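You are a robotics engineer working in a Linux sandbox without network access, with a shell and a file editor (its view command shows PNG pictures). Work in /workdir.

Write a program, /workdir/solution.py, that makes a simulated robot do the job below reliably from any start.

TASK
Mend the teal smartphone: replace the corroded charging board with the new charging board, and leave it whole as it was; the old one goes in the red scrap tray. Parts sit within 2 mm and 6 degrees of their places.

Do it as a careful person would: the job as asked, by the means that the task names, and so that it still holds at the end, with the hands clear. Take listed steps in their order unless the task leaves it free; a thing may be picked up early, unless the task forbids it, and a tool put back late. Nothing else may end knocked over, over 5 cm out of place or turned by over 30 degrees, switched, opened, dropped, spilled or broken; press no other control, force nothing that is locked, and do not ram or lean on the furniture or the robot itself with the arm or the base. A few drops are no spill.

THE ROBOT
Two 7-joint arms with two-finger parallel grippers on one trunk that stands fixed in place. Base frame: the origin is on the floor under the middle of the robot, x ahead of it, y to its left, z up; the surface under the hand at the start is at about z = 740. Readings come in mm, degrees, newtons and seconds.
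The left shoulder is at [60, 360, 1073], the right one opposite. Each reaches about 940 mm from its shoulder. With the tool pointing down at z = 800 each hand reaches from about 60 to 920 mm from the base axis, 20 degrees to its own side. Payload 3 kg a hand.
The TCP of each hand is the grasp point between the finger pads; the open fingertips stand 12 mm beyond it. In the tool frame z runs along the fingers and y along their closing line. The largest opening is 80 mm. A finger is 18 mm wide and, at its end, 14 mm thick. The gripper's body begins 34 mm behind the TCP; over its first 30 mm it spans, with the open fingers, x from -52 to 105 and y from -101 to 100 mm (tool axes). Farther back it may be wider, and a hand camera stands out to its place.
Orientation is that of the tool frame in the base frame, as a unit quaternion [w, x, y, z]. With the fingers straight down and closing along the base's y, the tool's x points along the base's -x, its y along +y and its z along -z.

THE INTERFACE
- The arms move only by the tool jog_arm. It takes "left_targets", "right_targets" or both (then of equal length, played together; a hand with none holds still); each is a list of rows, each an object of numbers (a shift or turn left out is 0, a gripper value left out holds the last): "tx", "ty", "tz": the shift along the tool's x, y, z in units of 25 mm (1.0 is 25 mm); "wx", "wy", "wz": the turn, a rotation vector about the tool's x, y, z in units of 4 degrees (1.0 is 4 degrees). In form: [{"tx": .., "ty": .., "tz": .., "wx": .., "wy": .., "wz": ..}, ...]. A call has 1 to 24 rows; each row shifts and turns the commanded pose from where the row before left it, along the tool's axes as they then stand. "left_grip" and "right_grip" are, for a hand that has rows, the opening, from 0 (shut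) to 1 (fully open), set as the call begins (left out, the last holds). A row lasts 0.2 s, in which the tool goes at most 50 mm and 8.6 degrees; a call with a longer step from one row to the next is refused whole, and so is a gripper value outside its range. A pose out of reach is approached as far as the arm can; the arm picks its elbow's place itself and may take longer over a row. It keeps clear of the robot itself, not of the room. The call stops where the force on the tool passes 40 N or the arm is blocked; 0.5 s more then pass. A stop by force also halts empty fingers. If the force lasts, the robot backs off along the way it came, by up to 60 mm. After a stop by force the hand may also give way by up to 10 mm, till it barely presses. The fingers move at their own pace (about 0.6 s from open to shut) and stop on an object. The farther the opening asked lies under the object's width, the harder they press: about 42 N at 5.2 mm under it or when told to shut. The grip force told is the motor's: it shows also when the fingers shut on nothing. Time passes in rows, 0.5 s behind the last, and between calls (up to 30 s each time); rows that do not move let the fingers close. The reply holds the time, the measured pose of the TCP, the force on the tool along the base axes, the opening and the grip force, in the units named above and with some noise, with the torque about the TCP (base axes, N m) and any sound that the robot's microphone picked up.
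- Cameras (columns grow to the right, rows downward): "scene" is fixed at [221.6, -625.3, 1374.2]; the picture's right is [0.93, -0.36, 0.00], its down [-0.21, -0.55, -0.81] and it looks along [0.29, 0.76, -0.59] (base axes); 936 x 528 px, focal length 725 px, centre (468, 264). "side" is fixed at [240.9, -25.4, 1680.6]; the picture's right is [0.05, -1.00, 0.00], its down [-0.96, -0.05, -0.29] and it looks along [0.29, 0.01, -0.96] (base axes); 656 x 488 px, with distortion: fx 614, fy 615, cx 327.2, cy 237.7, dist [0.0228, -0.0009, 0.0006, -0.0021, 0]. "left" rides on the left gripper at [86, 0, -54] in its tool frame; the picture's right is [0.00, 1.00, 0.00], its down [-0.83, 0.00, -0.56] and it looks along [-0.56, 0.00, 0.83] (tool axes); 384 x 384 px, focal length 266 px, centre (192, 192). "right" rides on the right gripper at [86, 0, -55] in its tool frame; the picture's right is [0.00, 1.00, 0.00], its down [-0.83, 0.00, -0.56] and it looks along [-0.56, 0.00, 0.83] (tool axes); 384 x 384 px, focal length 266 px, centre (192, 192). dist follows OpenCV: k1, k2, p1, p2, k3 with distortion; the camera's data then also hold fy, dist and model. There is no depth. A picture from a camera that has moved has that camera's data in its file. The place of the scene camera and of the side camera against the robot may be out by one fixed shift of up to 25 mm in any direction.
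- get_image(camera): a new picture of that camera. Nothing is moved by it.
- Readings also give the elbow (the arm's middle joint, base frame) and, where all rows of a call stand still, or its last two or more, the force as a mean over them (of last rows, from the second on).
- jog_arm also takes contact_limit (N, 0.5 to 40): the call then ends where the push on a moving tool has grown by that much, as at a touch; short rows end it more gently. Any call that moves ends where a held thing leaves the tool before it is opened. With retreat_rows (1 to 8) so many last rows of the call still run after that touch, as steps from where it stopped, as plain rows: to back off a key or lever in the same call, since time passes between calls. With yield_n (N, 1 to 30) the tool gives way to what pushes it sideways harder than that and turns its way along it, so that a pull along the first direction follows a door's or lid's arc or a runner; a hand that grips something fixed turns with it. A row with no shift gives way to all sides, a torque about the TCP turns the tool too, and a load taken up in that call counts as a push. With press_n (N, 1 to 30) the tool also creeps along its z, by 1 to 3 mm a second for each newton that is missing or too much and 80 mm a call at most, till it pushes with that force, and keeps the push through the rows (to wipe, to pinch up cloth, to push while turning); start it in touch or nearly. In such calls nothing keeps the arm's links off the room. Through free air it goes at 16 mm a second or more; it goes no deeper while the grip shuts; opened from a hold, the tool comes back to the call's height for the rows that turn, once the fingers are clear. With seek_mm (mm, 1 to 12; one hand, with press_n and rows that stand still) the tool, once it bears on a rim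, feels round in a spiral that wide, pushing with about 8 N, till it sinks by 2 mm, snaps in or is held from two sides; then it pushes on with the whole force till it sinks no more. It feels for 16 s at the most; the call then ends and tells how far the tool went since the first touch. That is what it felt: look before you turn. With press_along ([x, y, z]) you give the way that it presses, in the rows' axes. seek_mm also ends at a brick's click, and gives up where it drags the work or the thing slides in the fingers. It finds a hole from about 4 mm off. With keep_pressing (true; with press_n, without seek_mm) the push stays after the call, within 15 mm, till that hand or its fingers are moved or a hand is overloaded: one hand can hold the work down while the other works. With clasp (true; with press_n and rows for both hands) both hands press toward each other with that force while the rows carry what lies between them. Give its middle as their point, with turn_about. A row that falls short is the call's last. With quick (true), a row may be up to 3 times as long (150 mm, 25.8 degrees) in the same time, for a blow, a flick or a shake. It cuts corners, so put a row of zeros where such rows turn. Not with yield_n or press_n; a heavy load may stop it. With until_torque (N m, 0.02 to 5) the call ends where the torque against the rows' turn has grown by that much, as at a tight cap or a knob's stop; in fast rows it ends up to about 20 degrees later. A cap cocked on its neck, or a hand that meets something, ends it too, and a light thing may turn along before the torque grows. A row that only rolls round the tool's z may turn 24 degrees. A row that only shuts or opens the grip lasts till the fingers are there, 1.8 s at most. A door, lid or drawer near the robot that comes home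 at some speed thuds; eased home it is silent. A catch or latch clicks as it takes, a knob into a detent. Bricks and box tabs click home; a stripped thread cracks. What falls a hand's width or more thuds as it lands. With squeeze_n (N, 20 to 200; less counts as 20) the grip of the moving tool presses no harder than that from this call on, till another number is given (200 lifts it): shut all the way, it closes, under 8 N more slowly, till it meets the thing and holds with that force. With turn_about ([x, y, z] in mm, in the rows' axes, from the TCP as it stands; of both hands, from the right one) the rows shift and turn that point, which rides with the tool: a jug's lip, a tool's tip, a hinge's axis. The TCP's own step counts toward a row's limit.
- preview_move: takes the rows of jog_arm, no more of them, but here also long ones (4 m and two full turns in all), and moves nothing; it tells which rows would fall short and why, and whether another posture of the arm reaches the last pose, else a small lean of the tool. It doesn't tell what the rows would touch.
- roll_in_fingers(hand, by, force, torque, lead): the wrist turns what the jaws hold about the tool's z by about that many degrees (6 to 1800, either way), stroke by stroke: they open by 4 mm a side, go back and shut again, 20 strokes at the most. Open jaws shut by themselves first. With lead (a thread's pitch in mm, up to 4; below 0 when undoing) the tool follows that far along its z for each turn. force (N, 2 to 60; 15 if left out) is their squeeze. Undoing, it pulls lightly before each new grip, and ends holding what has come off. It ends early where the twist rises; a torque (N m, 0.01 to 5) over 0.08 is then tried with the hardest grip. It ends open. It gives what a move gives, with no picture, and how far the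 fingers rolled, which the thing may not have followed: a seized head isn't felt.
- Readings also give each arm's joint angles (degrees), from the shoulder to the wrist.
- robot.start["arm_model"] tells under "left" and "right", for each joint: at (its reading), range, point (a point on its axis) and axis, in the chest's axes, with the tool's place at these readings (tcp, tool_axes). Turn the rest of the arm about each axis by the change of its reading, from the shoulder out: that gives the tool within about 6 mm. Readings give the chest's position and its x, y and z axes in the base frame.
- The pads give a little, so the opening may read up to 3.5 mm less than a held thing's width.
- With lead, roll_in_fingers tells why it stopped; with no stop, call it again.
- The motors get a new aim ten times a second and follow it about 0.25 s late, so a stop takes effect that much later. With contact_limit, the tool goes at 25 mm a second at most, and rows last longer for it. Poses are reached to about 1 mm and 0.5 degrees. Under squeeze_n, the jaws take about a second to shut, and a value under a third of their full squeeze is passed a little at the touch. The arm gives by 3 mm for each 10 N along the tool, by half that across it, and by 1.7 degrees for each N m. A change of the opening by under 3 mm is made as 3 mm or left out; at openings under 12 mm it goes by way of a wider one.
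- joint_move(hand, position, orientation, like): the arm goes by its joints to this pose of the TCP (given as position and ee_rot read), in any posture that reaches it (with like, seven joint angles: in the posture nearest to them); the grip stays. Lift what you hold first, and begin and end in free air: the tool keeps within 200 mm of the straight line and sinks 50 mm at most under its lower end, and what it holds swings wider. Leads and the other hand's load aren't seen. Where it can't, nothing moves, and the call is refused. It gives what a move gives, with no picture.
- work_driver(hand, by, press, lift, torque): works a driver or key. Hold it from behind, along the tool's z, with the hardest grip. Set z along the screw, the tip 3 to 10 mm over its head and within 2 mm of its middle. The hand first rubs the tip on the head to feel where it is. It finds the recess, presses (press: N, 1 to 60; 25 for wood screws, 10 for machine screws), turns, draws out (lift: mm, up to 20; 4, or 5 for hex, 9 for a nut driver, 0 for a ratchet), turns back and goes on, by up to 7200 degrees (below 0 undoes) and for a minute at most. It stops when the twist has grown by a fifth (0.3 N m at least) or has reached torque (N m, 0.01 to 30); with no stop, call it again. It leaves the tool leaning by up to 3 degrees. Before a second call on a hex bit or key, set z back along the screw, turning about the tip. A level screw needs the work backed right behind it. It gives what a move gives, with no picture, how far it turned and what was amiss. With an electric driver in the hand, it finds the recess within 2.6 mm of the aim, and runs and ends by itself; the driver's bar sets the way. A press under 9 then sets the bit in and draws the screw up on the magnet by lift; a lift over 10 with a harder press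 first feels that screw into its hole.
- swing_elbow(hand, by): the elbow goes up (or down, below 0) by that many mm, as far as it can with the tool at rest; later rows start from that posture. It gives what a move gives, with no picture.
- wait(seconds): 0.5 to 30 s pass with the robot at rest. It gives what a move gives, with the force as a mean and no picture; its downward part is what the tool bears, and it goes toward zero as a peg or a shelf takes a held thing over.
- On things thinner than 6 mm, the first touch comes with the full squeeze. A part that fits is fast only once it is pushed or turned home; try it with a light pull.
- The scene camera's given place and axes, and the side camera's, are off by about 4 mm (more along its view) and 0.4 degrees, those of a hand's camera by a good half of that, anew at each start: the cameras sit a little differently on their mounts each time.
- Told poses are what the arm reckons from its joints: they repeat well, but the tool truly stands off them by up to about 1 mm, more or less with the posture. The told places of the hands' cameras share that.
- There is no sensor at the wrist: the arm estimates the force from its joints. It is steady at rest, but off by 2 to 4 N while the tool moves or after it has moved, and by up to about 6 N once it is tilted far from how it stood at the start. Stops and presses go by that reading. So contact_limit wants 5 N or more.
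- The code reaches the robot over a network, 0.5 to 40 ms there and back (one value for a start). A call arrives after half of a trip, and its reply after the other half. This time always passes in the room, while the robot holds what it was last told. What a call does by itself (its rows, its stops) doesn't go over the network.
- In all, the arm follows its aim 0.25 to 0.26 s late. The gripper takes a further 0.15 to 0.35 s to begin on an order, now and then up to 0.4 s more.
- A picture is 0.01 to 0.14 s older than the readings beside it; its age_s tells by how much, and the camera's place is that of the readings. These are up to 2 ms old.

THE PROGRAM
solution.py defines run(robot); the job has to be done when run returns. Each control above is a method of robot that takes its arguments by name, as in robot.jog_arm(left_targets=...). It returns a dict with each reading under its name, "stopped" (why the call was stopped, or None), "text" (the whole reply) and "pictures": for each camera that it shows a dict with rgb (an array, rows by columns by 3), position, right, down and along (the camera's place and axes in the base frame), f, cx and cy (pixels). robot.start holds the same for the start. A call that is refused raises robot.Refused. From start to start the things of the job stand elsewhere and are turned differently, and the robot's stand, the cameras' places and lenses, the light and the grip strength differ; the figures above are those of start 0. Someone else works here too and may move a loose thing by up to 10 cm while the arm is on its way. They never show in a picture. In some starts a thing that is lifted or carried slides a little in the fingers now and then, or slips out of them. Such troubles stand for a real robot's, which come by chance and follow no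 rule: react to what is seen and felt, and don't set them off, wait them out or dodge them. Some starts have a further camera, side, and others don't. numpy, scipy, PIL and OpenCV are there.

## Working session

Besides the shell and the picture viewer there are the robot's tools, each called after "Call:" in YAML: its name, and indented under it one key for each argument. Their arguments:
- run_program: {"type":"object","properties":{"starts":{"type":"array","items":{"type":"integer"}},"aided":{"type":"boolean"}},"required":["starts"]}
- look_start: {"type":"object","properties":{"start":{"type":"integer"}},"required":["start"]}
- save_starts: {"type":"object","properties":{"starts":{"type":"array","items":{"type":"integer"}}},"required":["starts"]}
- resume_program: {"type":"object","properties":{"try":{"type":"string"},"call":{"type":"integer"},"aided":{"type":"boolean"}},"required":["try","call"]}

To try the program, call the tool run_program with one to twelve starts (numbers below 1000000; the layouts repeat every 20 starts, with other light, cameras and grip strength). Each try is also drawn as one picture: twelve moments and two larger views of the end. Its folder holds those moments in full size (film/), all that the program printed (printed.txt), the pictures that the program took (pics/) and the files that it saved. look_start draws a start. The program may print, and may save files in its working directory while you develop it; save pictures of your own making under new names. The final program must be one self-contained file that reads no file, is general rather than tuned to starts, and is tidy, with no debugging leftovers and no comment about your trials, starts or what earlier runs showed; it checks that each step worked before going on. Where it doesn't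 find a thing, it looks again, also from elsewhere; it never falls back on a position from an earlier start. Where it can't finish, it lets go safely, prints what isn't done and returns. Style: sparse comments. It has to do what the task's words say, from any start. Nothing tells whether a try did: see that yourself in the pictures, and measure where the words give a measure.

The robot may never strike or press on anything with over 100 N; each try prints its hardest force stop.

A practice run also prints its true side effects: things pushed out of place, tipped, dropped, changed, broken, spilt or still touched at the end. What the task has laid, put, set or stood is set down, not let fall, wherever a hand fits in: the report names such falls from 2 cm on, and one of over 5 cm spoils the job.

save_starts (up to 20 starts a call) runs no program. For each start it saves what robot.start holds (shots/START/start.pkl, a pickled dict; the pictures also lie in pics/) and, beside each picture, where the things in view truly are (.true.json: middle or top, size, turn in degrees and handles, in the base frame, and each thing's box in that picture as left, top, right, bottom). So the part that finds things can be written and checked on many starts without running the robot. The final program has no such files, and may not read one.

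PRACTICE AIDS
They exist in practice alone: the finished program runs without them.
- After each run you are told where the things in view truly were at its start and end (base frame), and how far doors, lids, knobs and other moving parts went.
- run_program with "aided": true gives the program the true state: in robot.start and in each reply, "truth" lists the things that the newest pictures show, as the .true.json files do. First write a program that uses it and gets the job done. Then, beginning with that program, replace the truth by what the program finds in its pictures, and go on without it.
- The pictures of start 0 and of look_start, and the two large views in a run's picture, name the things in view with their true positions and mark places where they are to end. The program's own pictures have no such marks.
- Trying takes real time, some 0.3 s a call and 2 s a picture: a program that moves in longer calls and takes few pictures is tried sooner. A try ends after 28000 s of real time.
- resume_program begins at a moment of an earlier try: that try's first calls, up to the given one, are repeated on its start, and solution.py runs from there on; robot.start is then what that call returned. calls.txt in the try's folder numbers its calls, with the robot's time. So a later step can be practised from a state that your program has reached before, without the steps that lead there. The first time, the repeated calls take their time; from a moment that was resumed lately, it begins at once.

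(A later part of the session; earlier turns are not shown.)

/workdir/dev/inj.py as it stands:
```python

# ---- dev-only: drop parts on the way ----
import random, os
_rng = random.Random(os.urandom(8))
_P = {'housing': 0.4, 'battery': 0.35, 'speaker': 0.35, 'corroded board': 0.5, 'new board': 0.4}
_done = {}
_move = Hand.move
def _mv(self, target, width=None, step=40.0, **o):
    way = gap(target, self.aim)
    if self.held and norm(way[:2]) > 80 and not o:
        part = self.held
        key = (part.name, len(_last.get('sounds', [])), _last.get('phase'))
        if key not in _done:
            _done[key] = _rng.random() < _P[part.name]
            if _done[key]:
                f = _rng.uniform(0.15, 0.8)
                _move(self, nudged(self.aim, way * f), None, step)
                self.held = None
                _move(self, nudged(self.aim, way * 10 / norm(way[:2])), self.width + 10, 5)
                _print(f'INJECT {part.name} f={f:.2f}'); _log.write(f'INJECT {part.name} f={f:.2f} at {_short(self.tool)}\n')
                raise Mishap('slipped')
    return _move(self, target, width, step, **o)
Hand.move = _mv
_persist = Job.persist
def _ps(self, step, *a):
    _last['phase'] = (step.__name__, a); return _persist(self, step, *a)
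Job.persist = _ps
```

```bash
cd /workdir; wc -l dev/main.py dev/debug.py dev/inj.py; sed -n 1,330p dev/main.py
```

```text
  975 dev/main.py
   80 dev/debug.py
   27 dev/inj.py
 1082 total
"""Replace the charging board of the clamped teal smartphone.

Things are found by fitting edge models to the hand camera's pictures. Lengths are in mm and angles in
degrees; a pose is a 4x4 matrix in the base frame, and a thing's origin is the middle of its underside.
"""
import contextlib
import itertools
import math
from dataclasses import dataclass

import cv2
import numpy as np
from numpy.linalg import inv, norm
from scipy.spatial.transform import Rotation


def pose(x=0.0, y=0.0, z=0.0, yaw=0.0):
    T = np.eye(4)
    T[:3, :3] = Rotation.from_euler("z", yaw, degrees=True).as_matrix()
    T[:3, 3] = x, y, z
    return T


def nudged(T, step):
    """T shifted by step[:3] and turned about its own origin by step[3:], in base axes."""
    out = T.copy()
    out[:3, :3] = Rotation.from_rotvec(np.array(step[3:], float), degrees=True).as_matrix() @ T[:3, :3]
    out[:3, 3] += step[:3]
    return out


def gap(T, origin):
    turn = Rotation.from_matrix(T[:3, :3] @ origin[:3, :3].T).as_rotvec(degrees=True)
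    return np.r_[T[:3, 3] - origin[:3, 3], turn]


def apply(T, points):
    return np.asarray(points, float) @ T[:3, :3].T + T[:3, 3]


def raised(T, height):
    return pose(z=height) @ T


def at_height(T, z):
    return raised(T, z - T[2, 3])


def wrapped(angle):
    return (angle + 180) % 360 - 180


def yaw_of(T):
    return math.degrees(math.atan2(T[1, 0] - T[0, 1], T[0, 0] + T[1, 1]))


def leaning(T):
    return T[2, 2] < math.cos(math.radians(4))


def level(T):
    return pose(*T[:3, 3], yaw_of(T))


def leans(T, *tilts):
    ways = np.radians(np.arange(0, 360, 45))
    return [nudged(T, (0, 0, 0, tilt * math.cos(way), tilt * math.sin(way), 0)) for tilt in tilts for way in ways]


# Colour steps from the outside of an edge to its inside.
DARK, LIGHT, ANY = (-1, -1, -1), (1, 1, 1), (0, 0, 0)
TEAL, BLUE, RED = (-1.4, 0.8, 0.6), (-1, -0.2, 1.2), (0.6, -1, -0.8)
GOLD, ORANGE, YELLOW = (1, 0.8, -0.7), (1, 0.1, -0.7), (0, 1, 0.2)


def edge(a, b, out, tone, wall=0.0, count=None):
    """Rows of point, direction, outward normal, tone and height of the wall under the edge."""
    a, b = np.array(a, float), np.array(b, float)
    length = norm(b - a)
    count = count or int(np.clip(length, 2, 10 + length / 4))
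    points = a + np.outer((np.arange(count) + 0.5) / count, b - a)
    rest = np.r_[(b - a) / length, out, np.array(tone) / max(norm(tone), 1), wall]
    return np.hstack([points, np.tile(rest, (count, 1))])


def rect(x0, x1, y0, y1, z, tone, wall=0.0, corner=0.6, sides="nfrl"):
    """The near, far, right and left edges of a rectangle."""
    c = corner
    lines = {"n": ((x0, y0 + c), (x0, y1 - c), (-1, 0)), "f": ((x1, y0 + c), (x1, y1 - c), (1, 0)),
             "r": ((x0 + c, y0), (x1 - c, y0), (0, -1)), "l": ((x0 + c, y1), (x1 - c, y1), (0, 1))}
    return np.vstack([edge((*a, z), (*b, z), (*out, 0), tone, wall) for a, b, out in map(lines.get, sides)])


def arc(x, y, z, radius, tone, count, wall=0.0, start=0, span=360):
    rows = []
    for a in np.radians(start + span * (np.arange(count) + 0.5) / count):
        out = np.array([math.cos(a), math.sin(a), 0])
        mid, side = (x, y, z) + radius * out, 0.1 * np.array([-out[1], out[0], 0])
        rows.append(edge(mid - side, mid + side, out, tone, wall, 1))
    return np.vstack(rows)


def rounded(x, y, z, radius, tone, wall):
    corners = [arc(a * (x - radius), b * (y - radius), z, radius, tone, 4, wall, 90 * k, 90)
               for k, (a, b) in enumerate(((1, 1), (-1, 1), (-1, -1), (1, -1)))]
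    return np.vstack([rect(-x, x, -y, y, z, tone, wall, radius), *corners])


def placed(edges, T):
    out = edges.copy()
    out[:, :3] = apply(T, edges[:, :3])
    out[:, 3:6], out[:, 6:9] = edges[:, 3:6] @ T[:3, :3].T, edges[:, 6:9] @ T[:3, :3].T
    return out


def both_sides(*edges):
    half = np.vstack(edges)
    return np.vstack([half, placed(half, np.diag([1.0, -1, 1, 1]))])


@dataclass(eq=False)
class Thing:
    name: str
    size: tuple
    edges: np.ndarray
    seat: tuple = (0, 0, 0)  # in the clamp's frame
    key: tuple = (0, 0, 0)  # the point that has to meet its guides
    shy: float = 0.0  # it is aimed this much along x, clear of its neighbour's edge
    lead: float = 0.0  # height over the seat at which it meets them
    slack: float = 2.0  # it is in its guides once it is this close to the seat
    tip: float = 1.0  # height of the fingertips over its underside when gripped
    turn: float = 0.0  # the hand's yaw against it
    snaps: bool = False
    least: tuple = (0, 0, 0)  # bounds on the shares of blue-green, rusty and red in its looks
    most: tuple = (1, 1, 1)

    @property
    def span(self):
        return self.size[0 if self.turn else 1]

    def corners(self, margin=0.0):
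        x, y, z = self.size
        return np.array([(a * (x / 2 + margin), b * (y / 2 + margin), c) for a in (-1, 1) for b in (-1, 1) for c in (0, z)])


FINGERS = both_sides(edge((9, 49.24, -2.5), (9, 49.05, 8), (0, 1, 0), DARK, count=14),
                     edge((6, 48.45, -5.3), (-7, 48.5, -5.3), (0, 1, 0), DARK, count=14),
                     edge((9, 41.5, 9.35), (9, 48, 9.35), (0, 0, 1), DARK, count=10),
                     edge((-9, 41.5, -5.3), (-9, 47, -5.3), (0, 0, -1), DARK, count=5))
JAW = np.vstack([rect(-74, -62.1, -20, 20, 17.05, LIGHT, 6.95, sides="nlr"), rect(-74, -62.1, -20, 20, 17.05, LIGHT, sides="f")])
BOARD = both_sides(rect(-6.87, -3.2, 12.73, 20.85, 0.8, GOLD), rect(-7.5, -3.2, -4.3, 4.3, 4, DARK, sides="l"))

CLAMP = Thing("phone", (166, 92, 27), np.vstack([
    rect(-82.8, 82.8, -45.85, 45.85, 9.4, DARK, 9, 7), JAW, placed(JAW, pose(yaw=180))[::2]]))
TRAY = Thing("scrap tray", (100, 76, 20), rounded(50, 38, 19.2, 8.2, RED, 13.6), least=(0, 0, 0.4))
HOUSING = Thing("housing", (124, 60, 9), np.vstack([
    rounded(61.85, 29.9, 8.45, 8, TEAL, 9), rect(28.6, 55.4, 6.6, 23.3, 9, -np.array(TEAL), corner=4),
    arc(35.25, 15, 9, 2.1, LIGHT, 8)]), seat=(0, 0, 18), lead=7.5, slack=2.5, tip=2.0, snaps=True, least=(0.2, 0, 0))
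BATTERY = Thing("battery", (59, 46, 5), np.vstack([
    rect(-29.3, 17.4, -22.9, 22.9, 5, DARK, 4.85, 2, "nlr"), rect(17.4, 28.9, -22.1, 22.1, 5, ORANGE, corner=1),
    *(rect(20.9, 27.4, y - 1.85, y + 1.85, 5, YELLOW) for y in (-4.4, -9.7, -15))]),
    seat=(-9, 0, 20), shy=0.55, lead=5.0, slack=0.5, tip=1.4)
SPEAKER = Thing("speaker", (21, 50, 6), np.vstack([
    rect(-10.4, 10.4, -24.8, 24.8, 6, DARK, 6, 3.5, "flr"), edge((-10.4, -11, 6), (-10.4, 11, 6), (-1, 0, 0), DARK, 1.3),
    rect(-7.45, 5.85, -11.1, 11.1, 6, LIGHT),
    both_sides(edge((-10.4, 16, 6), (-10.4, 21.5, 6), (-1, 0, 0), DARK, 5.75), arc(1.05, 18, 6, 1.55, DARK, 12))]),
    seat=(-49.2, 0, 19), key=(1, 0, 0), lead=5.5, tip=1.3, snaps=True)
OLD = Thing("corroded board", (15, 46, 4), np.vstack([BOARD, BOARD, rect(-7.5, 7.5, -22.8, 22.8, 0.8, ANY, 0.8, 1.5)]),
            seat=(-50.6, 0, 19), tip=1.9, turn=90, least=(0.03, 0.05, 0), most=(1, 1, 0.2))
NEW = Thing("new board", (15, 46, 4), np.vstack([BOARD, both_sides(
    rect(-7.5, 7.5, -22.8, 22.8, 0.8, BLUE, 0.8, 1.5, "l"), rect(-7.5, 7.5, -11.25, 11.25, 4, GOLD, corner=1, sides="l"),
    edge((7.5, 13.5, 0.8), (7.5, 21.5, 0.8), (1, 0, 0), BLUE, 0.8),
    *(arc(x, y, 4, 1.1, DARK, 4, start=45) for x in (2.53, -1.84) for y in (2.2, 6.6)))]),
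    seat=(-50.6, 0, 19), key=(2.5, 0, 0), lead=5.5, tip=1.9, turn=90, least=(0.1, 0, 0), most=(1, 0.05, 1))
BOARDS = OLD, NEW
CLOSED = Thing("phone", CLAMP.size, np.vstack([CLAMP.edges, placed(HOUSING.edges, pose(*HOUSING.seat))]))

DOWN = np.diag([-1.0, 1, -1, 1])
FINGERTIP = 12.0
MAT_GUESS = 746.0
CARRY = 32.0  # height of a carried part over the mat
REACH = 790.0
FOUND, SURE = 0.55, 0.68  # shares of a model's edges that have to agree with the picture


class Mishap(Exception):
    """A step did not work."""


@dataclass
class Grasp:
    tool: np.ndarray
    span: float
    opening: float
    plain: bool  # the part can be fitted with it
    blocker: Thing = None

    def points(self):
        """The undersides of the fingers, over their stroke, and of the gripper's body."""
        stroke = np.arange(self.span / 2, self.opening / 2 + 16.1, 2.5)
        fingers = itertools.product((-9, 0, 9), np.r_[stroke, -stroke], [FINGERTIP])
        body = itertools.product(np.linspace(-52, 105, 9), np.linspace(-101, 101, 11), [-30])
        return apply(self.tool, [*fingers, *body])


class View:
    def __init__(self, picture):
        self.rgb = cv2.GaussianBlur(picture["rgb"].astype(np.float32), (0, 0), 0.6)
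        self.f, self.centre = picture["f"], np.array([picture["cx"], picture["cy"]]) - 0.5
        self.T = pose(*picture["position"])
        self.T[:3, :3] = Rotation.from_matrix(np.column_stack([picture[k] for k in ("right", "down", "along")])).as_matrix()
        self.hidden = np.zeros(self.rgb.shape[:2], np.uint8)

    def project(self, points):
        q = (points - self.T[:3, 3]) @ self.T[:3, :3]
        return self.f * q[..., :2] / np.maximum(q[..., 2:], 1.0) + self.centre

    def hide(self, corners):
        cv2.fillConvexPoly(self.hidden, cv2.convexHull(np.round(self.project(corners)).astype(np.int32)), 1)

    def hide_fingers(self, tool, width):
        rings = ((11, 9.6, (0.3, 15)), (-6.6, 9.6, (0.3, 16)), (-6.6, 9.6, (8.3, 16)), (-34, 13, (13, 30)))
        for side, part in itertools.product((1, -1), (rings[:2], rings[2:])):
            self.hide(apply(tool, [(x, side * (width / 2 + y), z) for z, w, ys in part for x in (-w, w) for y in ys]))

    def sees(self, uv):
        h, w = self.hidden.shape
        u, v = np.round(uv[..., 0]).astype(int), np.round(uv[..., 1]).astype(int)
        return (u > 3) & (u < w - 4) & (v > 3) & (v < h - 4) & (self.hidden[v.clip(0, h - 1), u.clip(0, w - 1)] == 0)

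    def sample(self, uv):
        uv = uv.astype(np.float32)
        return cv2.remap(self.rgb, uv[..., 0], uv[..., 1], cv2.INTER_CUBIC, borderMode=cv2.BORDER_REPLICATE)

    def plan(self, T, cells, step):
        """The picture redrawn on the plane of T (rows along x, columns along y), and where it shows that plane."""
        axis = step * np.arange(-cells, cells + 1)
        x, y = np.meshgrid(axis, axis, indexing="ij")
        uv = self.project(apply(T, np.dstack([x, y, 0 * x])))
        return self.sample(uv), self.sees(uv)

    def outline(self, edges, T):
        """Edge points as seen from here: a wall that faces the camera ends at its foot."""
        e = placed(edges, T)
        points, along, out = e[:, :3], e[:, 3:6], e[:, 6:9]
        points -= np.outer((((self.T[:3, 3] - points) * out).sum(1) > 0) * e[:, 12], T[:3, 2])
        uv = self.project(points)
        tangent = self.project(points + 0.1 * along) - uv
        tangent /= norm(tangent, axis=1, keepdims=True) + 1e-9
        normal = tangent[:, ::-1] * (1, -1)
        normal *= np.sign(((self.project(points + 0.1 * out) - uv) * normal).sum(1))[:, None]
        return points, uv, normal, tangent

    def match(self, edges, T, reach):
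        """For each edge point, how many pixels outward the picture's edge lies, and how clear it is."""
        points, uv, normal, tangent = self.outline(edges, T)
        ks = np.arange(-reach - 1, reach + 1.1, 0.5)
        line = uv[:, None] + ks[None, :, None] * normal[:, None]
        colour = (self.sample(line + 0.5 * tangent[:, None]) + self.sample(line - 0.5 * tangent[:, None])) / 2
        change, tone = colour[:, :-2] - colour[:, 2:], edges[:, 9:12]
        step = np.where(tone.any(1)[:, None], np.einsum("nkc,nc->nk", change, tone), norm(change, axis=2))
        mid, ks = step[:, 1:-1], ks[2:-2]
        peaks = np.where((mid >= step[:, :-2]) & (mid > step[:, 2:]), mid, 0)
        n, i = np.arange(len(uv)), (peaks * np.exp(-0.7 * (ks / reach) ** 2)).argmax(1)
        a, b, c = step[n, i], step[n, i + 1], step[n, i + 2]
        offset = ks[i] + 0.25 * np.clip((c - a) / np.maximum(2 * b - a - c, 1e-6), -1, 1)
        seen = self.sees(uv) & self.sees(uv + 2 * normal) & self.sees(uv - 2 * normal)
        return points, uv, normal, offset, np.clip((peaks[n, i] - 2.5) / 10, 0, 1) * seen, seen

    def fit(self, edges, guess, spread, starts=None, reaches=(6, 4, 2.5, 1.5, 1.5)):
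        """The pose near guess that best puts the edges on the picture's, and the share of them that agree."""
        prior, results = 1 / np.asarray(spread, float) ** 2, []
        for T in starts or [guess]:
            for reach in reaches:
                points, uv, normal, offset, weight, seen = self.match(edges, T, reach)
                slope = np.stack([((self.project(points + 0.01 * e) - uv) * normal).sum(1) * 100 for e in np.eye(3)], 1)
                J = np.hstack([slope, np.radians(np.cross(points - T[:3, 3], slope))])
                step, error = np.zeros(6), gap(T, guess)
                for scale in np.array([2, 1, 0.6, 0.4, 0.3]) * reach:
                    w = weight / (1 + ((offset - J @ step) / scale) ** 2) ** 2
                    step = np.linalg.solve(J.T * w @ J + np.diag(prior), J.T * w @ offset - prior * error)
                T = nudged(T, step)
            agree = np.minimum(4 * weight, 1) / (1 + ((offset - J @ step) / 0.9) ** 4)
            results.append((T, agree.sum() / max(seen.sum(), 0.4 * len(edges))))
        return max(results, key=lambda result: result[1])

    def candidates(self, thing, around, radius, count=10):
        """Poses in the plane of around at which the thing's edges run the way the picture's do."""
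        edges = thing.edges[::len(thing.edges) // 70 + 1]
        step = max(0.9, max(thing.size) / 60)
        cells, pad = int(radius / step), int(norm(thing.size[:2]) / 2 / step) + 2
        slopes, maps = {}, {}

        def response(z, tone, sector):
            if z not in slopes:
                plan, seen = self.plan(around @ pose(z=z), cells + pad, step)
                plan, seen = cv2.GaussianBlur(plan, (0, 0), 0.7), cv2.erode(seen.astype(np.uint8), None)
                slopes[z] = np.stack(np.gradient(plan, axis=(0, 1))) * seen[None, :, :, None]
            if (z, tone, sector) not in maps:
                g = slopes[z] @ np.float32(tone) if any(tone) else slopes[z][..., 2]
                inward = -math.cos(sector * math.pi / 8) * g[0] - math.sin(sector * math.pi / 8) * g[1]
                agree = (np.maximum(inward, 0) if any(tone) else np.abs(inward)) / (np.hypot(*g) + 3)
                maps[z, tone, sector] = cv2.dilate((200 * agree ** 3).astype(np.uint8), np.ones((2, 2)))
            return maps[z, tone, sector]

        yaws, n = np.arange(0, 360, 5), 2 * cells + 1
        score = np.zeros((len(yaws), n, n), np.uint16)
        for k, yaw in enumerate(yaws):
            for e in placed(edges, pose(yaw=yaw)):
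                i, j = (np.round(e[:2] / step + 0.5) + pad).astype(int)
                sector = round(math.atan2(e[7], e[6]) * 8 / math.pi) % 16
                score[k] += response(round(e[2]), tuple(e[9:12]), sector)[i:i + n, j:j + n]
        poses = []
        for _ in range(count):
            k, i, j = np.unravel_index(score.argmax(), score.shape)
            poses.append(around @ pose((i - cells) * step, (j - cells) * step, 0, yaws[k]))
            score[np.arange(k - 3, k + 4) % len(yaws), max(i - 5, 0):i + 6, max(j - 5, 0):j + 6] = 0
        return poses

    def colours(self, T, length, width):
        """Red, green and blue at a grid of points on a patch of the plane of T, as far as it is in view."""
        grid = np.mgrid[-0.5:0.5:24j, -0.5:0.5:24j, 0:1].reshape(3, -1).T * (length, width, 0)
        uv = self.project(apply(T, grid))
        return self.sample(uv[None])[0][self.sees(uv)].T

    def colour_fits(self, thing, T):
        red, green, blue = self.colours(T @ pose(z=thing.size[2] / 2), 0.8 * thing.size[0], 0.9 * thing.size[1])
        kinds = np.maximum(green, blue) > 1.2 * red + 5, (red > 1.5 * blue + 5) & (green < 0.75 * red), red > 1.7 * green
        shares = np.sum(kinds, axis=1) / max(len(red), 1)
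        return (thing.least <= shares).all() and (shares <= thing.most).all()
```

```bash
cd /workdir; sed -n 330,700p dev/main.py
```

```text
        return (thing.least <= shares).all() and (shares <= thing.most).all()

    def find(self, thing, around, radius, spread, count=10):
        fits = [self.fit(thing.edges, T, spread) for T in self.candidates(thing, around, radius, count)]
        fits = [fit for fit in fits if self.colour_fits(thing, fit[0])]
        return max(fits, key=lambda fit: fit[1], default=(around, 0.0))


class Hand:
    MOUNT = np.array([[0, -0.8269, -0.5623, 85.5], [1, 0, 0, 0], [0, -0.5623, 0.8269, -54.5], [0, 0, 0, 1]])

    def __init__(self, robot, side):
        self.robot, self.side, self.sign = robot, side, 1 if side == "left" else -1
        self.snapped = False
        self.read(robot.start)
        self.aim = self.tool
        self.mount = None
        self.held, self.hold = None, 0.0

    def read(self, reply):
        w, x, y, z = reply[f"{self.side}_ee_rot"]
        self.tool = pose(*reply[f"{self.side}_position"])
        self.tool[:3, :3] = Rotation.from_quat([x, y, z, w]).as_matrix()
        self.width = reply[f"{self.side}_gripper_width"]
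        self.push = reply[f"{self.side}_ft_force"][2]
        self.snapped |= any(line.startswith("heard") and "snap" in line for line in reply["text"].splitlines())

    def reaches(self, *poses):
        return all(math.hypot(T[0, 3] - 60, T[1, 3] - 360 * self.sign) < REACH for T in poses)

    def limit(self, yaw):
        """The nearest yaw that the wrist can take."""
        middle = -30 * self.sign
        return middle + np.clip(wrapped(yaw - middle), -105, 105)

    def can_turn(self, tool):
        yaw = yaw_of(tool @ DOWN)
        return abs(wrapped(self.limit(yaw) - yaw)) < 0.01

    def jog(self, rows, width=None, **options):
        options[f"{self.side}_targets"] = rows
        if width is not None:
            options[f"{self.side}_grip"] = float(width) / 80
        reply = self.robot.jog_arm(**options)
        self.read(reply)
        if reply["stopped"] and "as was asked" not in reply["stopped"]:
            self.aim = self.tool
        if self.held and self.width < self.hold - 5:
            part, self.held, self.aim = self.held, None, self.tool
            raise Mishap(f"the {part.name} slipped out")
        return reply["stopped"]

    def move(self, target, width=None, step=40.0, **options):
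        """Go straight to target; tells whether the move was stopped."""
        start, way = self.aim, gap(target, self.aim)
        yaws = [self.limit(yaw_of(T @ DOWN)) for T in (start, target)]
        if abs(yaws[1] - yaws[0]) > 150:
            return self.move(pose(*(start[:3, 3] + way[:3] / 2), np.mean(yaws)) @ DOWN, width, step) or self.move(target, width, step)
        count = max(1, math.ceil(norm(way[:3]) / step), math.ceil(norm(way[3:]) / 7.5))
        rows = []
        for i in range(count):
            back = nudged(start, way * i / count)[:3, :3].T / count
            row = np.r_[back @ way[:3] / 25, back @ way[3:] / 4]
            rows.append(dict(zip(("tx", "ty", "tz", "wx", "wy", "wz"), map(float, row))))
        self.aim = target
        for i in range(0, count, 24):
            if self.jog(rows[i:i + 24], width, **options):
                if self.aim is target:
                    done = (self.tool[:3, 3] - start[:3, 3]) @ way[:3] / max(way[:3] @ way[:3], 1e-6)
                    self.aim = nudged(start, way * np.clip(done, 0, 1))
                return True
        return False

    def go(self, target, width=None, step=40.0):
        for tolerance in (3, 5):
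            if self.move(target, width, step):
                raise Mishap("the hand was stopped on its way")
            miss = gap(self.tool, target)
            if norm(miss[:3]) < tolerance and norm(miss[3:]) < tolerance / 2:
                return
            self.aim = self.tool
        raise Mishap("the hand did not get where it should")

    def lift(self, height, step=10.0):
        self.go(raised(self.aim, height), step=step)

    def lower(self, z, tolerance=1.0, way=(0, 0, 1)):
        """Go down to z or until something pushes back; tells how far above z the tool ends."""
        free, stop = self.push, math.inf
        for _ in range(8):
            if self.move(pose(*np.multiply(way, (z - self.tool[2, 3]) / way[2])) @ self.aim, step=1.5, contact_limit=8):
                if self.tool[2, 3] > stop - 0.5:
                    break
                stop = self.tool[2, 3]
            if self.push - free > 4 or abs(self.tool[2, 3] - z) < tolerance:
                break
        return self.tool[2, 3] - z

    def settle(self, target, tolerance):
        """The joints stick over short ways, so repeat the approach until the reading is on target."""
        self.go(target, step=10)
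        for attempt in range(12):
            error = gap(target, self.tool)
            if norm(error[:2]) < tolerance * (1 + attempt / 12):
                break
            aim = nudged(self.aim, (*(0.7 * error[:2]), 0, 0, 0, 0))
            self.go(raised(aim, 2))
            self.go(aim)

    def grip(self, width, squeeze=200):
        self.jog([{"tx": 0.0}], width, squeeze_n=squeeze)

    def loosen(self):
        self.held = None
        self.jog([{"tx": 0.0}], min(self.width + 7, 80))

    def press(self):
        """Push along the fingers, ever harder until a snap is heard, then ease off."""
        for force in (10, 14, 18, 22, 26, 30, 30):
            if not self.snapped:
                self.jog([{"tx": 0.0}] * 4, press_n=force)
        self.ease()

    def ease(self):
        self.jog([{"tx": 0.0}] * 8, press_n=1)
        self.aim = at_height(self.aim, self.tool[2, 3])

    def picture(self):
        view = View(self.robot.get_image(camera=self.side)["pictures"][self.side])
        view.tool = view.T @ inv(self.MOUNT)
        return view

    def look(self):
        view = self.picture()
        view.T = view.tool @ self.mount
        view.hide_fingers(view.tool, self.width)
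        return view

    def calibrate(self):
        """Find how the camera sits on its mount from where it sees the open fingers."""
        self.grip(80)
        view = self.picture()
        starts = [view.tool @ pose(*shift) for shift in itertools.product((-3.5, 0, 3.5), repeat=3)]
        T, score = view.fit(FINGERS, view.tool, (3, 3, 3, 0.2, 0.2, 0.2), starts)
        if score < FOUND:
            raise Mishap("the camera does not show the fingers clearly")
        self.mount = inv(T) @ view.T


def viewpoint(T, height):
    """Upright tool pose whose camera looks at T from that high."""
    return pose(T[0, 3] + 85.5 - 0.47 * height, T[1, 3], T[2, 3] + height - 54.5) @ DOWN


class Job:
    def __init__(self, robot):
        self.hands = [Hand(robot, side) for side in ("left", "right")]
        self.hand = self.hands[0]
        self.poses = {}
        self.inside = {HOUSING, BATTERY, SPEAKER, OLD}
        self.mat = MAT_GUESS
        self.bench = None  # the phone's first place; the leaflet stands behind it
        self.spot = None  # bare mat for the part in the hand
        self.nominal = None  # that part's intended pose in the tool's frame
        self.margin = 1.5  # kept between the fingers and other things

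    def seat(self, part):
        return self.poses[CLAMP] @ pose(*part.seat)

    def place_of(self, thing):
        return self.seat(thing) if thing in self.inside else self.poses.get(thing)

    def travel(self, target, width=None):
        hand, floor = self.hand, self.mat + CARRY + FINGERTIP + 2
        step, way = 20.0 if hand.held else 40.0, gap(target, hand.aim)
        if norm(way[:2]) > 6 or norm(way[3:]) > 8:
            if hand.aim[2, 3] < floor - 1:
                hand.go(at_height(hand.aim, floor), step=10)
            if target[2, 3] < floor:
                hand.go(at_height(target, floor), width, step)
        hand.go(target, width, 6 if target[2, 3] < floor else step)

    def park(self, hand):
        top = max(self.mat + 300, hand.aim[2, 3])
        hand.go(at_height(level(hand.aim @ DOWN) @ DOWN, top))
        hand.go(pose(400, 450 * hand.sign, top) @ DOWN)

    def use(self, *poses):
        """Bring in a hand that reaches all these poses, if there is one."""
        able = [hand for hand in (self.hand, *self.hands) if hand.reaches(*poses)]
        if able and able[0] is not self.hand:
            self.park(self.hand)
            self.hand = able[0]
            self.travel(viewpoint(poses[0], 270))
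            self.hand.calibrate()
        return bool(able)

    def find_phone(self):
        self.park(self.hands[1])
        for mat, x, y in itertools.product(MAT_GUESS + np.array([0, 35, -35]), (560, 400, 720), (100, -120, 320)):
            self.hand.go(viewpoint(pose(x, y, mat), 370))
            if self.hand.mount is None:
                self.hand.calibrate()
            first, score = self.hand.look().find(CLOSED, pose(x, y, mat), 280, (5, 5, 20, 0.5, 0.5, 5))
            if score < FOUND:
                continue
            # A picture of the phone would not stay in place when seen from elsewhere.
            self.hand.go(pose(-40, 80 * np.sign(first[1, 3] - y)) @ self.hand.aim)
            T, score = self.hand.look().fit(CLOSED.edges, first, (5, 5, 20, 0.5, 0.5, 5))
            if score > FOUND + 0.1 and norm(gap(T, first)[:2]) < 10:
                self.poses[CLAMP] = self.bench = level(T)
                self.mat = T[2, 3]
                self.travel(viewpoint(T, 270))
                self.hand.calibrate()
                return self.locate(CLAMP)
        raise Mishap("the phone is not to be seen")

    def overviews(self, near):
        """Pictures of the bench from above, starting at near."""
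        grid = [pose(x, y) @ self.bench for x in (-90, 40) for y in (0, -170, 170, -320, 320)]
        for T in [near] + sorted(grid, key=lambda T: norm(gap(T, near)[:2])):
            T = pose(min(T[0, 3], self.bench[0, 3] + 80), T[1, 3], self.mat)
            if self.use(viewpoint(T, 270)):
                self.travel(viewpoint(T, 270), 80)
                yield self.hand.look(), T

    def guesses(self, thing):
        last = self.poses.get(thing)
        if last is not None:
            yield last
        for view, middle in self.overviews(self.bench if last is None else last):
            for height in (0,) if thing in (CLAMP, TRAY) else (3, 20):
                T, score = view.find(self.model(thing), raised(middle, height), 210, (5, 5, 5, 1, 1, 5))
                if score > FOUND - 0.1 and T[0, 3] < self.bench[0, 3] + 150:
                    yield level(T)

    def model(self, thing):
        return CLOSED if thing is CLAMP and HOUSING in self.inside else thing

    def measure(self, view, thing, guess):
        if thing in (CLAMP, TRAY):
            T, score = view.find(self.model(thing), guess, 40, (5, 5, 5, 0.15, 0.15, 5))
            if thing is CLAMP and abs(wrapped(yaw_of(T) - yaw_of(guess))) > 90 and HOUSING not in self.inside:
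                T = T @ pose(yaw=180)
            return level(T), score > FOUND
        free = (5, 5, 10, 15, 15, 5)
        T, score = view.find(thing, level(guess), 45, (5, 5, 10, 1, 1, 5))
        fits = [view.fit(thing.edges, T, free, [T, *leans(T, 14)])]
        if fits[0][1] < 0.85:
            fits += [view.find(thing, plane, 45, free, 2) for plane in leans(level(guess), 15, 30, 45)]
        for tilted, better in sorted(fits, key=lambda fit: -fit[1]):
            above = apply(tilted, thing.corners())[:, 2].min() - self.mat
            if better > max(score + 0.05, SURE) and leaning(tilted) and -3 < above < 30 and view.colour_fits(thing, tilted):
                return tilted, True
        if abs(T[2, 3] - self.mat) < 2.5:
            T = view.fit(thing.edges, at_height(level(T), self.mat), (3, 3, 0.5, 0.2, 0.2, 3))[0]
        return level(T), score > SURE

    def locate(self, thing, goal=None):
        """Measure thing from close above it; search the bench if it is not where it was."""
        for T, aside in zip(self.guesses(thing), itertools.cycle((0, 0, 30, -30))):  # glare differs from the side
            for _ in range(3):
                if not self.use(T):
                    break
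                if thing in (CLAMP, TRAY):
                    self.travel(viewpoint(pose(0, aside) @ T, 180), 80)
                else:
                    self.approach(thing, pose(0, aside) @ T, goal)
                guess, (T, found) = T, self.measure(self.hand.look(), thing, T)
                if not found:
                    break
                if norm(gap(T, guess)[:3]) < 8 and (thing is TRAY or abs(gap(T, guess)[5]) < 10):
                    self.poses[thing] = T
                    if thing is CLAMP:
                        self.mat = T[2, 3]
                    return T
        raise Mishap(f"the {thing.name} is not to be seen")

    def track_phone(self, view):
        T, score = view.fit(self.model(CLAMP).edges, self.poses[CLAMP], (3, 3, 0.8, 0.15, 0.15, 2))
        if score < FOUND - 0.1:
            raise Mishap("the phone has moved")
        self.poses[CLAMP] = level(T)

    def free_spot(self, part, hands):
        """The nearest patch of bare mat with room for the part and the fingers."""
        phone, start = at_height(self.poses[CLAMP], self.mat), self.place_of(part)
        cells, step = 150, 2.0
        axis = step * np.arange(-cells, cells + 1)
        grid = apply(phone, np.dstack([*np.meshgrid(axis, axis, indexing="ij"), np.zeros((len(axis),) * 2)]))
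        cost = norm(grid - start[:3, 3], axis=2)
        if part is not NEW:
            cost -= 0.4 * norm(grid - self.poses[NEW][:3, 3], axis=2)
        for view, _ in self.overviews(pose(-60) @ phone):
            for thing, T in self.poses.items():
                view.hide(apply(T, thing.corners()))
            plan, seen = view.plan(phone, cells, step)
            around = seen & (norm(grid - phone[:3, 3], axis=2) < 170)
            if around.sum() < 3000:
                continue
            shade = cv2.GaussianBlur(plan, (0, 0), 1) / np.median(plan[around], axis=0)
            bare = seen & (np.ptp(shade, axis=2) < 0.16 * shade.mean(2)) & (shade.mean(2) > 0.62)
            room = np.ones([int((length + (56 if length == part.span else 44)) / step) for length in part.size[:2]], np.uint8)
            free = (cv2.erode(bare.astype(np.uint8), room, borderValue=0) > 0) & (grid[..., 0] < self.bench[0, 3] + 50)
            for point in grid[free][np.argsort(cost[free])]:
                spot = pose(*point, yaw_of(phone))
                if all(hand.reaches(spot) for hand in hands):
                    return spot
        raise Mishap(f"there is no room for the {part.name}")

    def grasps(self, part, T, goal):
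        """Ways to grip the part at T, the better ones first."""
        hand, options = self.hand, []
        choices = [(0, -0.2, 0.2, -0.38, 0.38), (0, 0.2, 0.4), (0, 90)] if part not in BOARDS else [(0,)] * 3
        for along, up, cross, flip, upright, play in itertools.product(*choices, (0, 180), (0, 0.5, 1), (12, 7)):
            turn = part.turn + cross
            length, span = part.size[1::-1] if turn % 180 else part.size[:2]
            grip = pose(yaw=turn + flip) @ pose(along * length, 0, part.tip + up * part.size[2]) @ DOWN
            tips = T @ grip
            pitch, roll = np.degrees(np.arctan(tips[2, :2] / tips[2, 2]))
            if span > 65 or upright and abs(pitch) < 4:
                continue
            tool = nudged(tips, (0, 0, 0, *(upright * pitch * tips[:3, 1]))) @ pose(z=-FINGERTIP)
            cost = 6 * abs(along) + 3 * up + cross / 40 + (12 - play) / 5 + (abs(roll) + abs(upright * pitch)) / 10
            cost += 100 * (not hand.can_turn(tool)) + 0.5 * (goal is not None and not hand.can_turn(goal @ grip))
            options.append((cost, Grasp(tool, span, span + play, not (along or cross or upright))))
        return [grasp for cost, grasp in sorted(options, key=lambda option: option[0]) if cost < 100]

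    def obstacles(self, part):
        """The things around the part, as boxes with a pose and a size."""
        phone, tray = self.poses[CLAMP], self.poses[TRAY]
        for size in ((166, 92, 9.4), (148, 40, 17), (124, 60, 19)):
            yield CLAMP, phone, size
        for side in (-1, 1):
            yield TRAY, tray @ pose(48.5 * side), (3, 76, 20)
            yield TRAY, tray @ pose(0, 36.5 * side), (100, 3, 20)
        for other in (HOUSING, BATTERY, SPEAKER, *BOARDS):
            if other is not part:
                yield other, self.place_of(other), other.size

    def plan_grasp(self, part, T, goal):
        """The best grasp that keeps clear of everything, or else the one that comes nearest to it."""
        floor, tried = min(self.mat, apply(T, part.corners())[:, 2].min()), []
        for grasp in self.grasps(part, T, goal):
            points = grasp.points()
            depth, blocker = floor - points[:, 2].min(), part
            for thing, P, size in self.obstacles(part):
                q = apply(inv(P), points)
                over = (np.abs(q[:, :2]) < np.divide(size[:2], 2) + self.margin).all(1)
                if over.any() and size[2] - q[over, 2].min() > depth:
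                    depth, blocker = size[2] - q[over, 2].min(), thing
            if depth < -0.5:
                return grasp
            grasp.blocker = blocker if depth > 0.3 else None
            tried.append((depth, grasp))
        return min(tried, key=lambda trial: trial[0])[1]

    def approach(self, part, T, goal):
        tool = self.grasps(part, level(T), goal)[0].tool
        top = apply(T, part.corners())[:, 2].max()
        self.travel(at_height(tool, max(top + 26, self.mat + 50)), part.span + 12)

    def draw_tray(self, T):
        """Draw the tray a little away from T, by its far wall."""
        tray = self.locate(TRAY)
        away = -(inv(tray) @ T)[:2, 3]
        away /= norm(away)
        hand, tool = self.hand, pose(*tray[:2, 3], self.mat + 11 + FINGERTIP) @ DOWN
        fingers = np.abs(tray[:2, :2].T) @ (9, 14)
        way = (((47, 35) - fingers) / np.maximum(np.abs(away), 0.01)).min() + 14
        self.travel(raised(tool, 20), 0)
```

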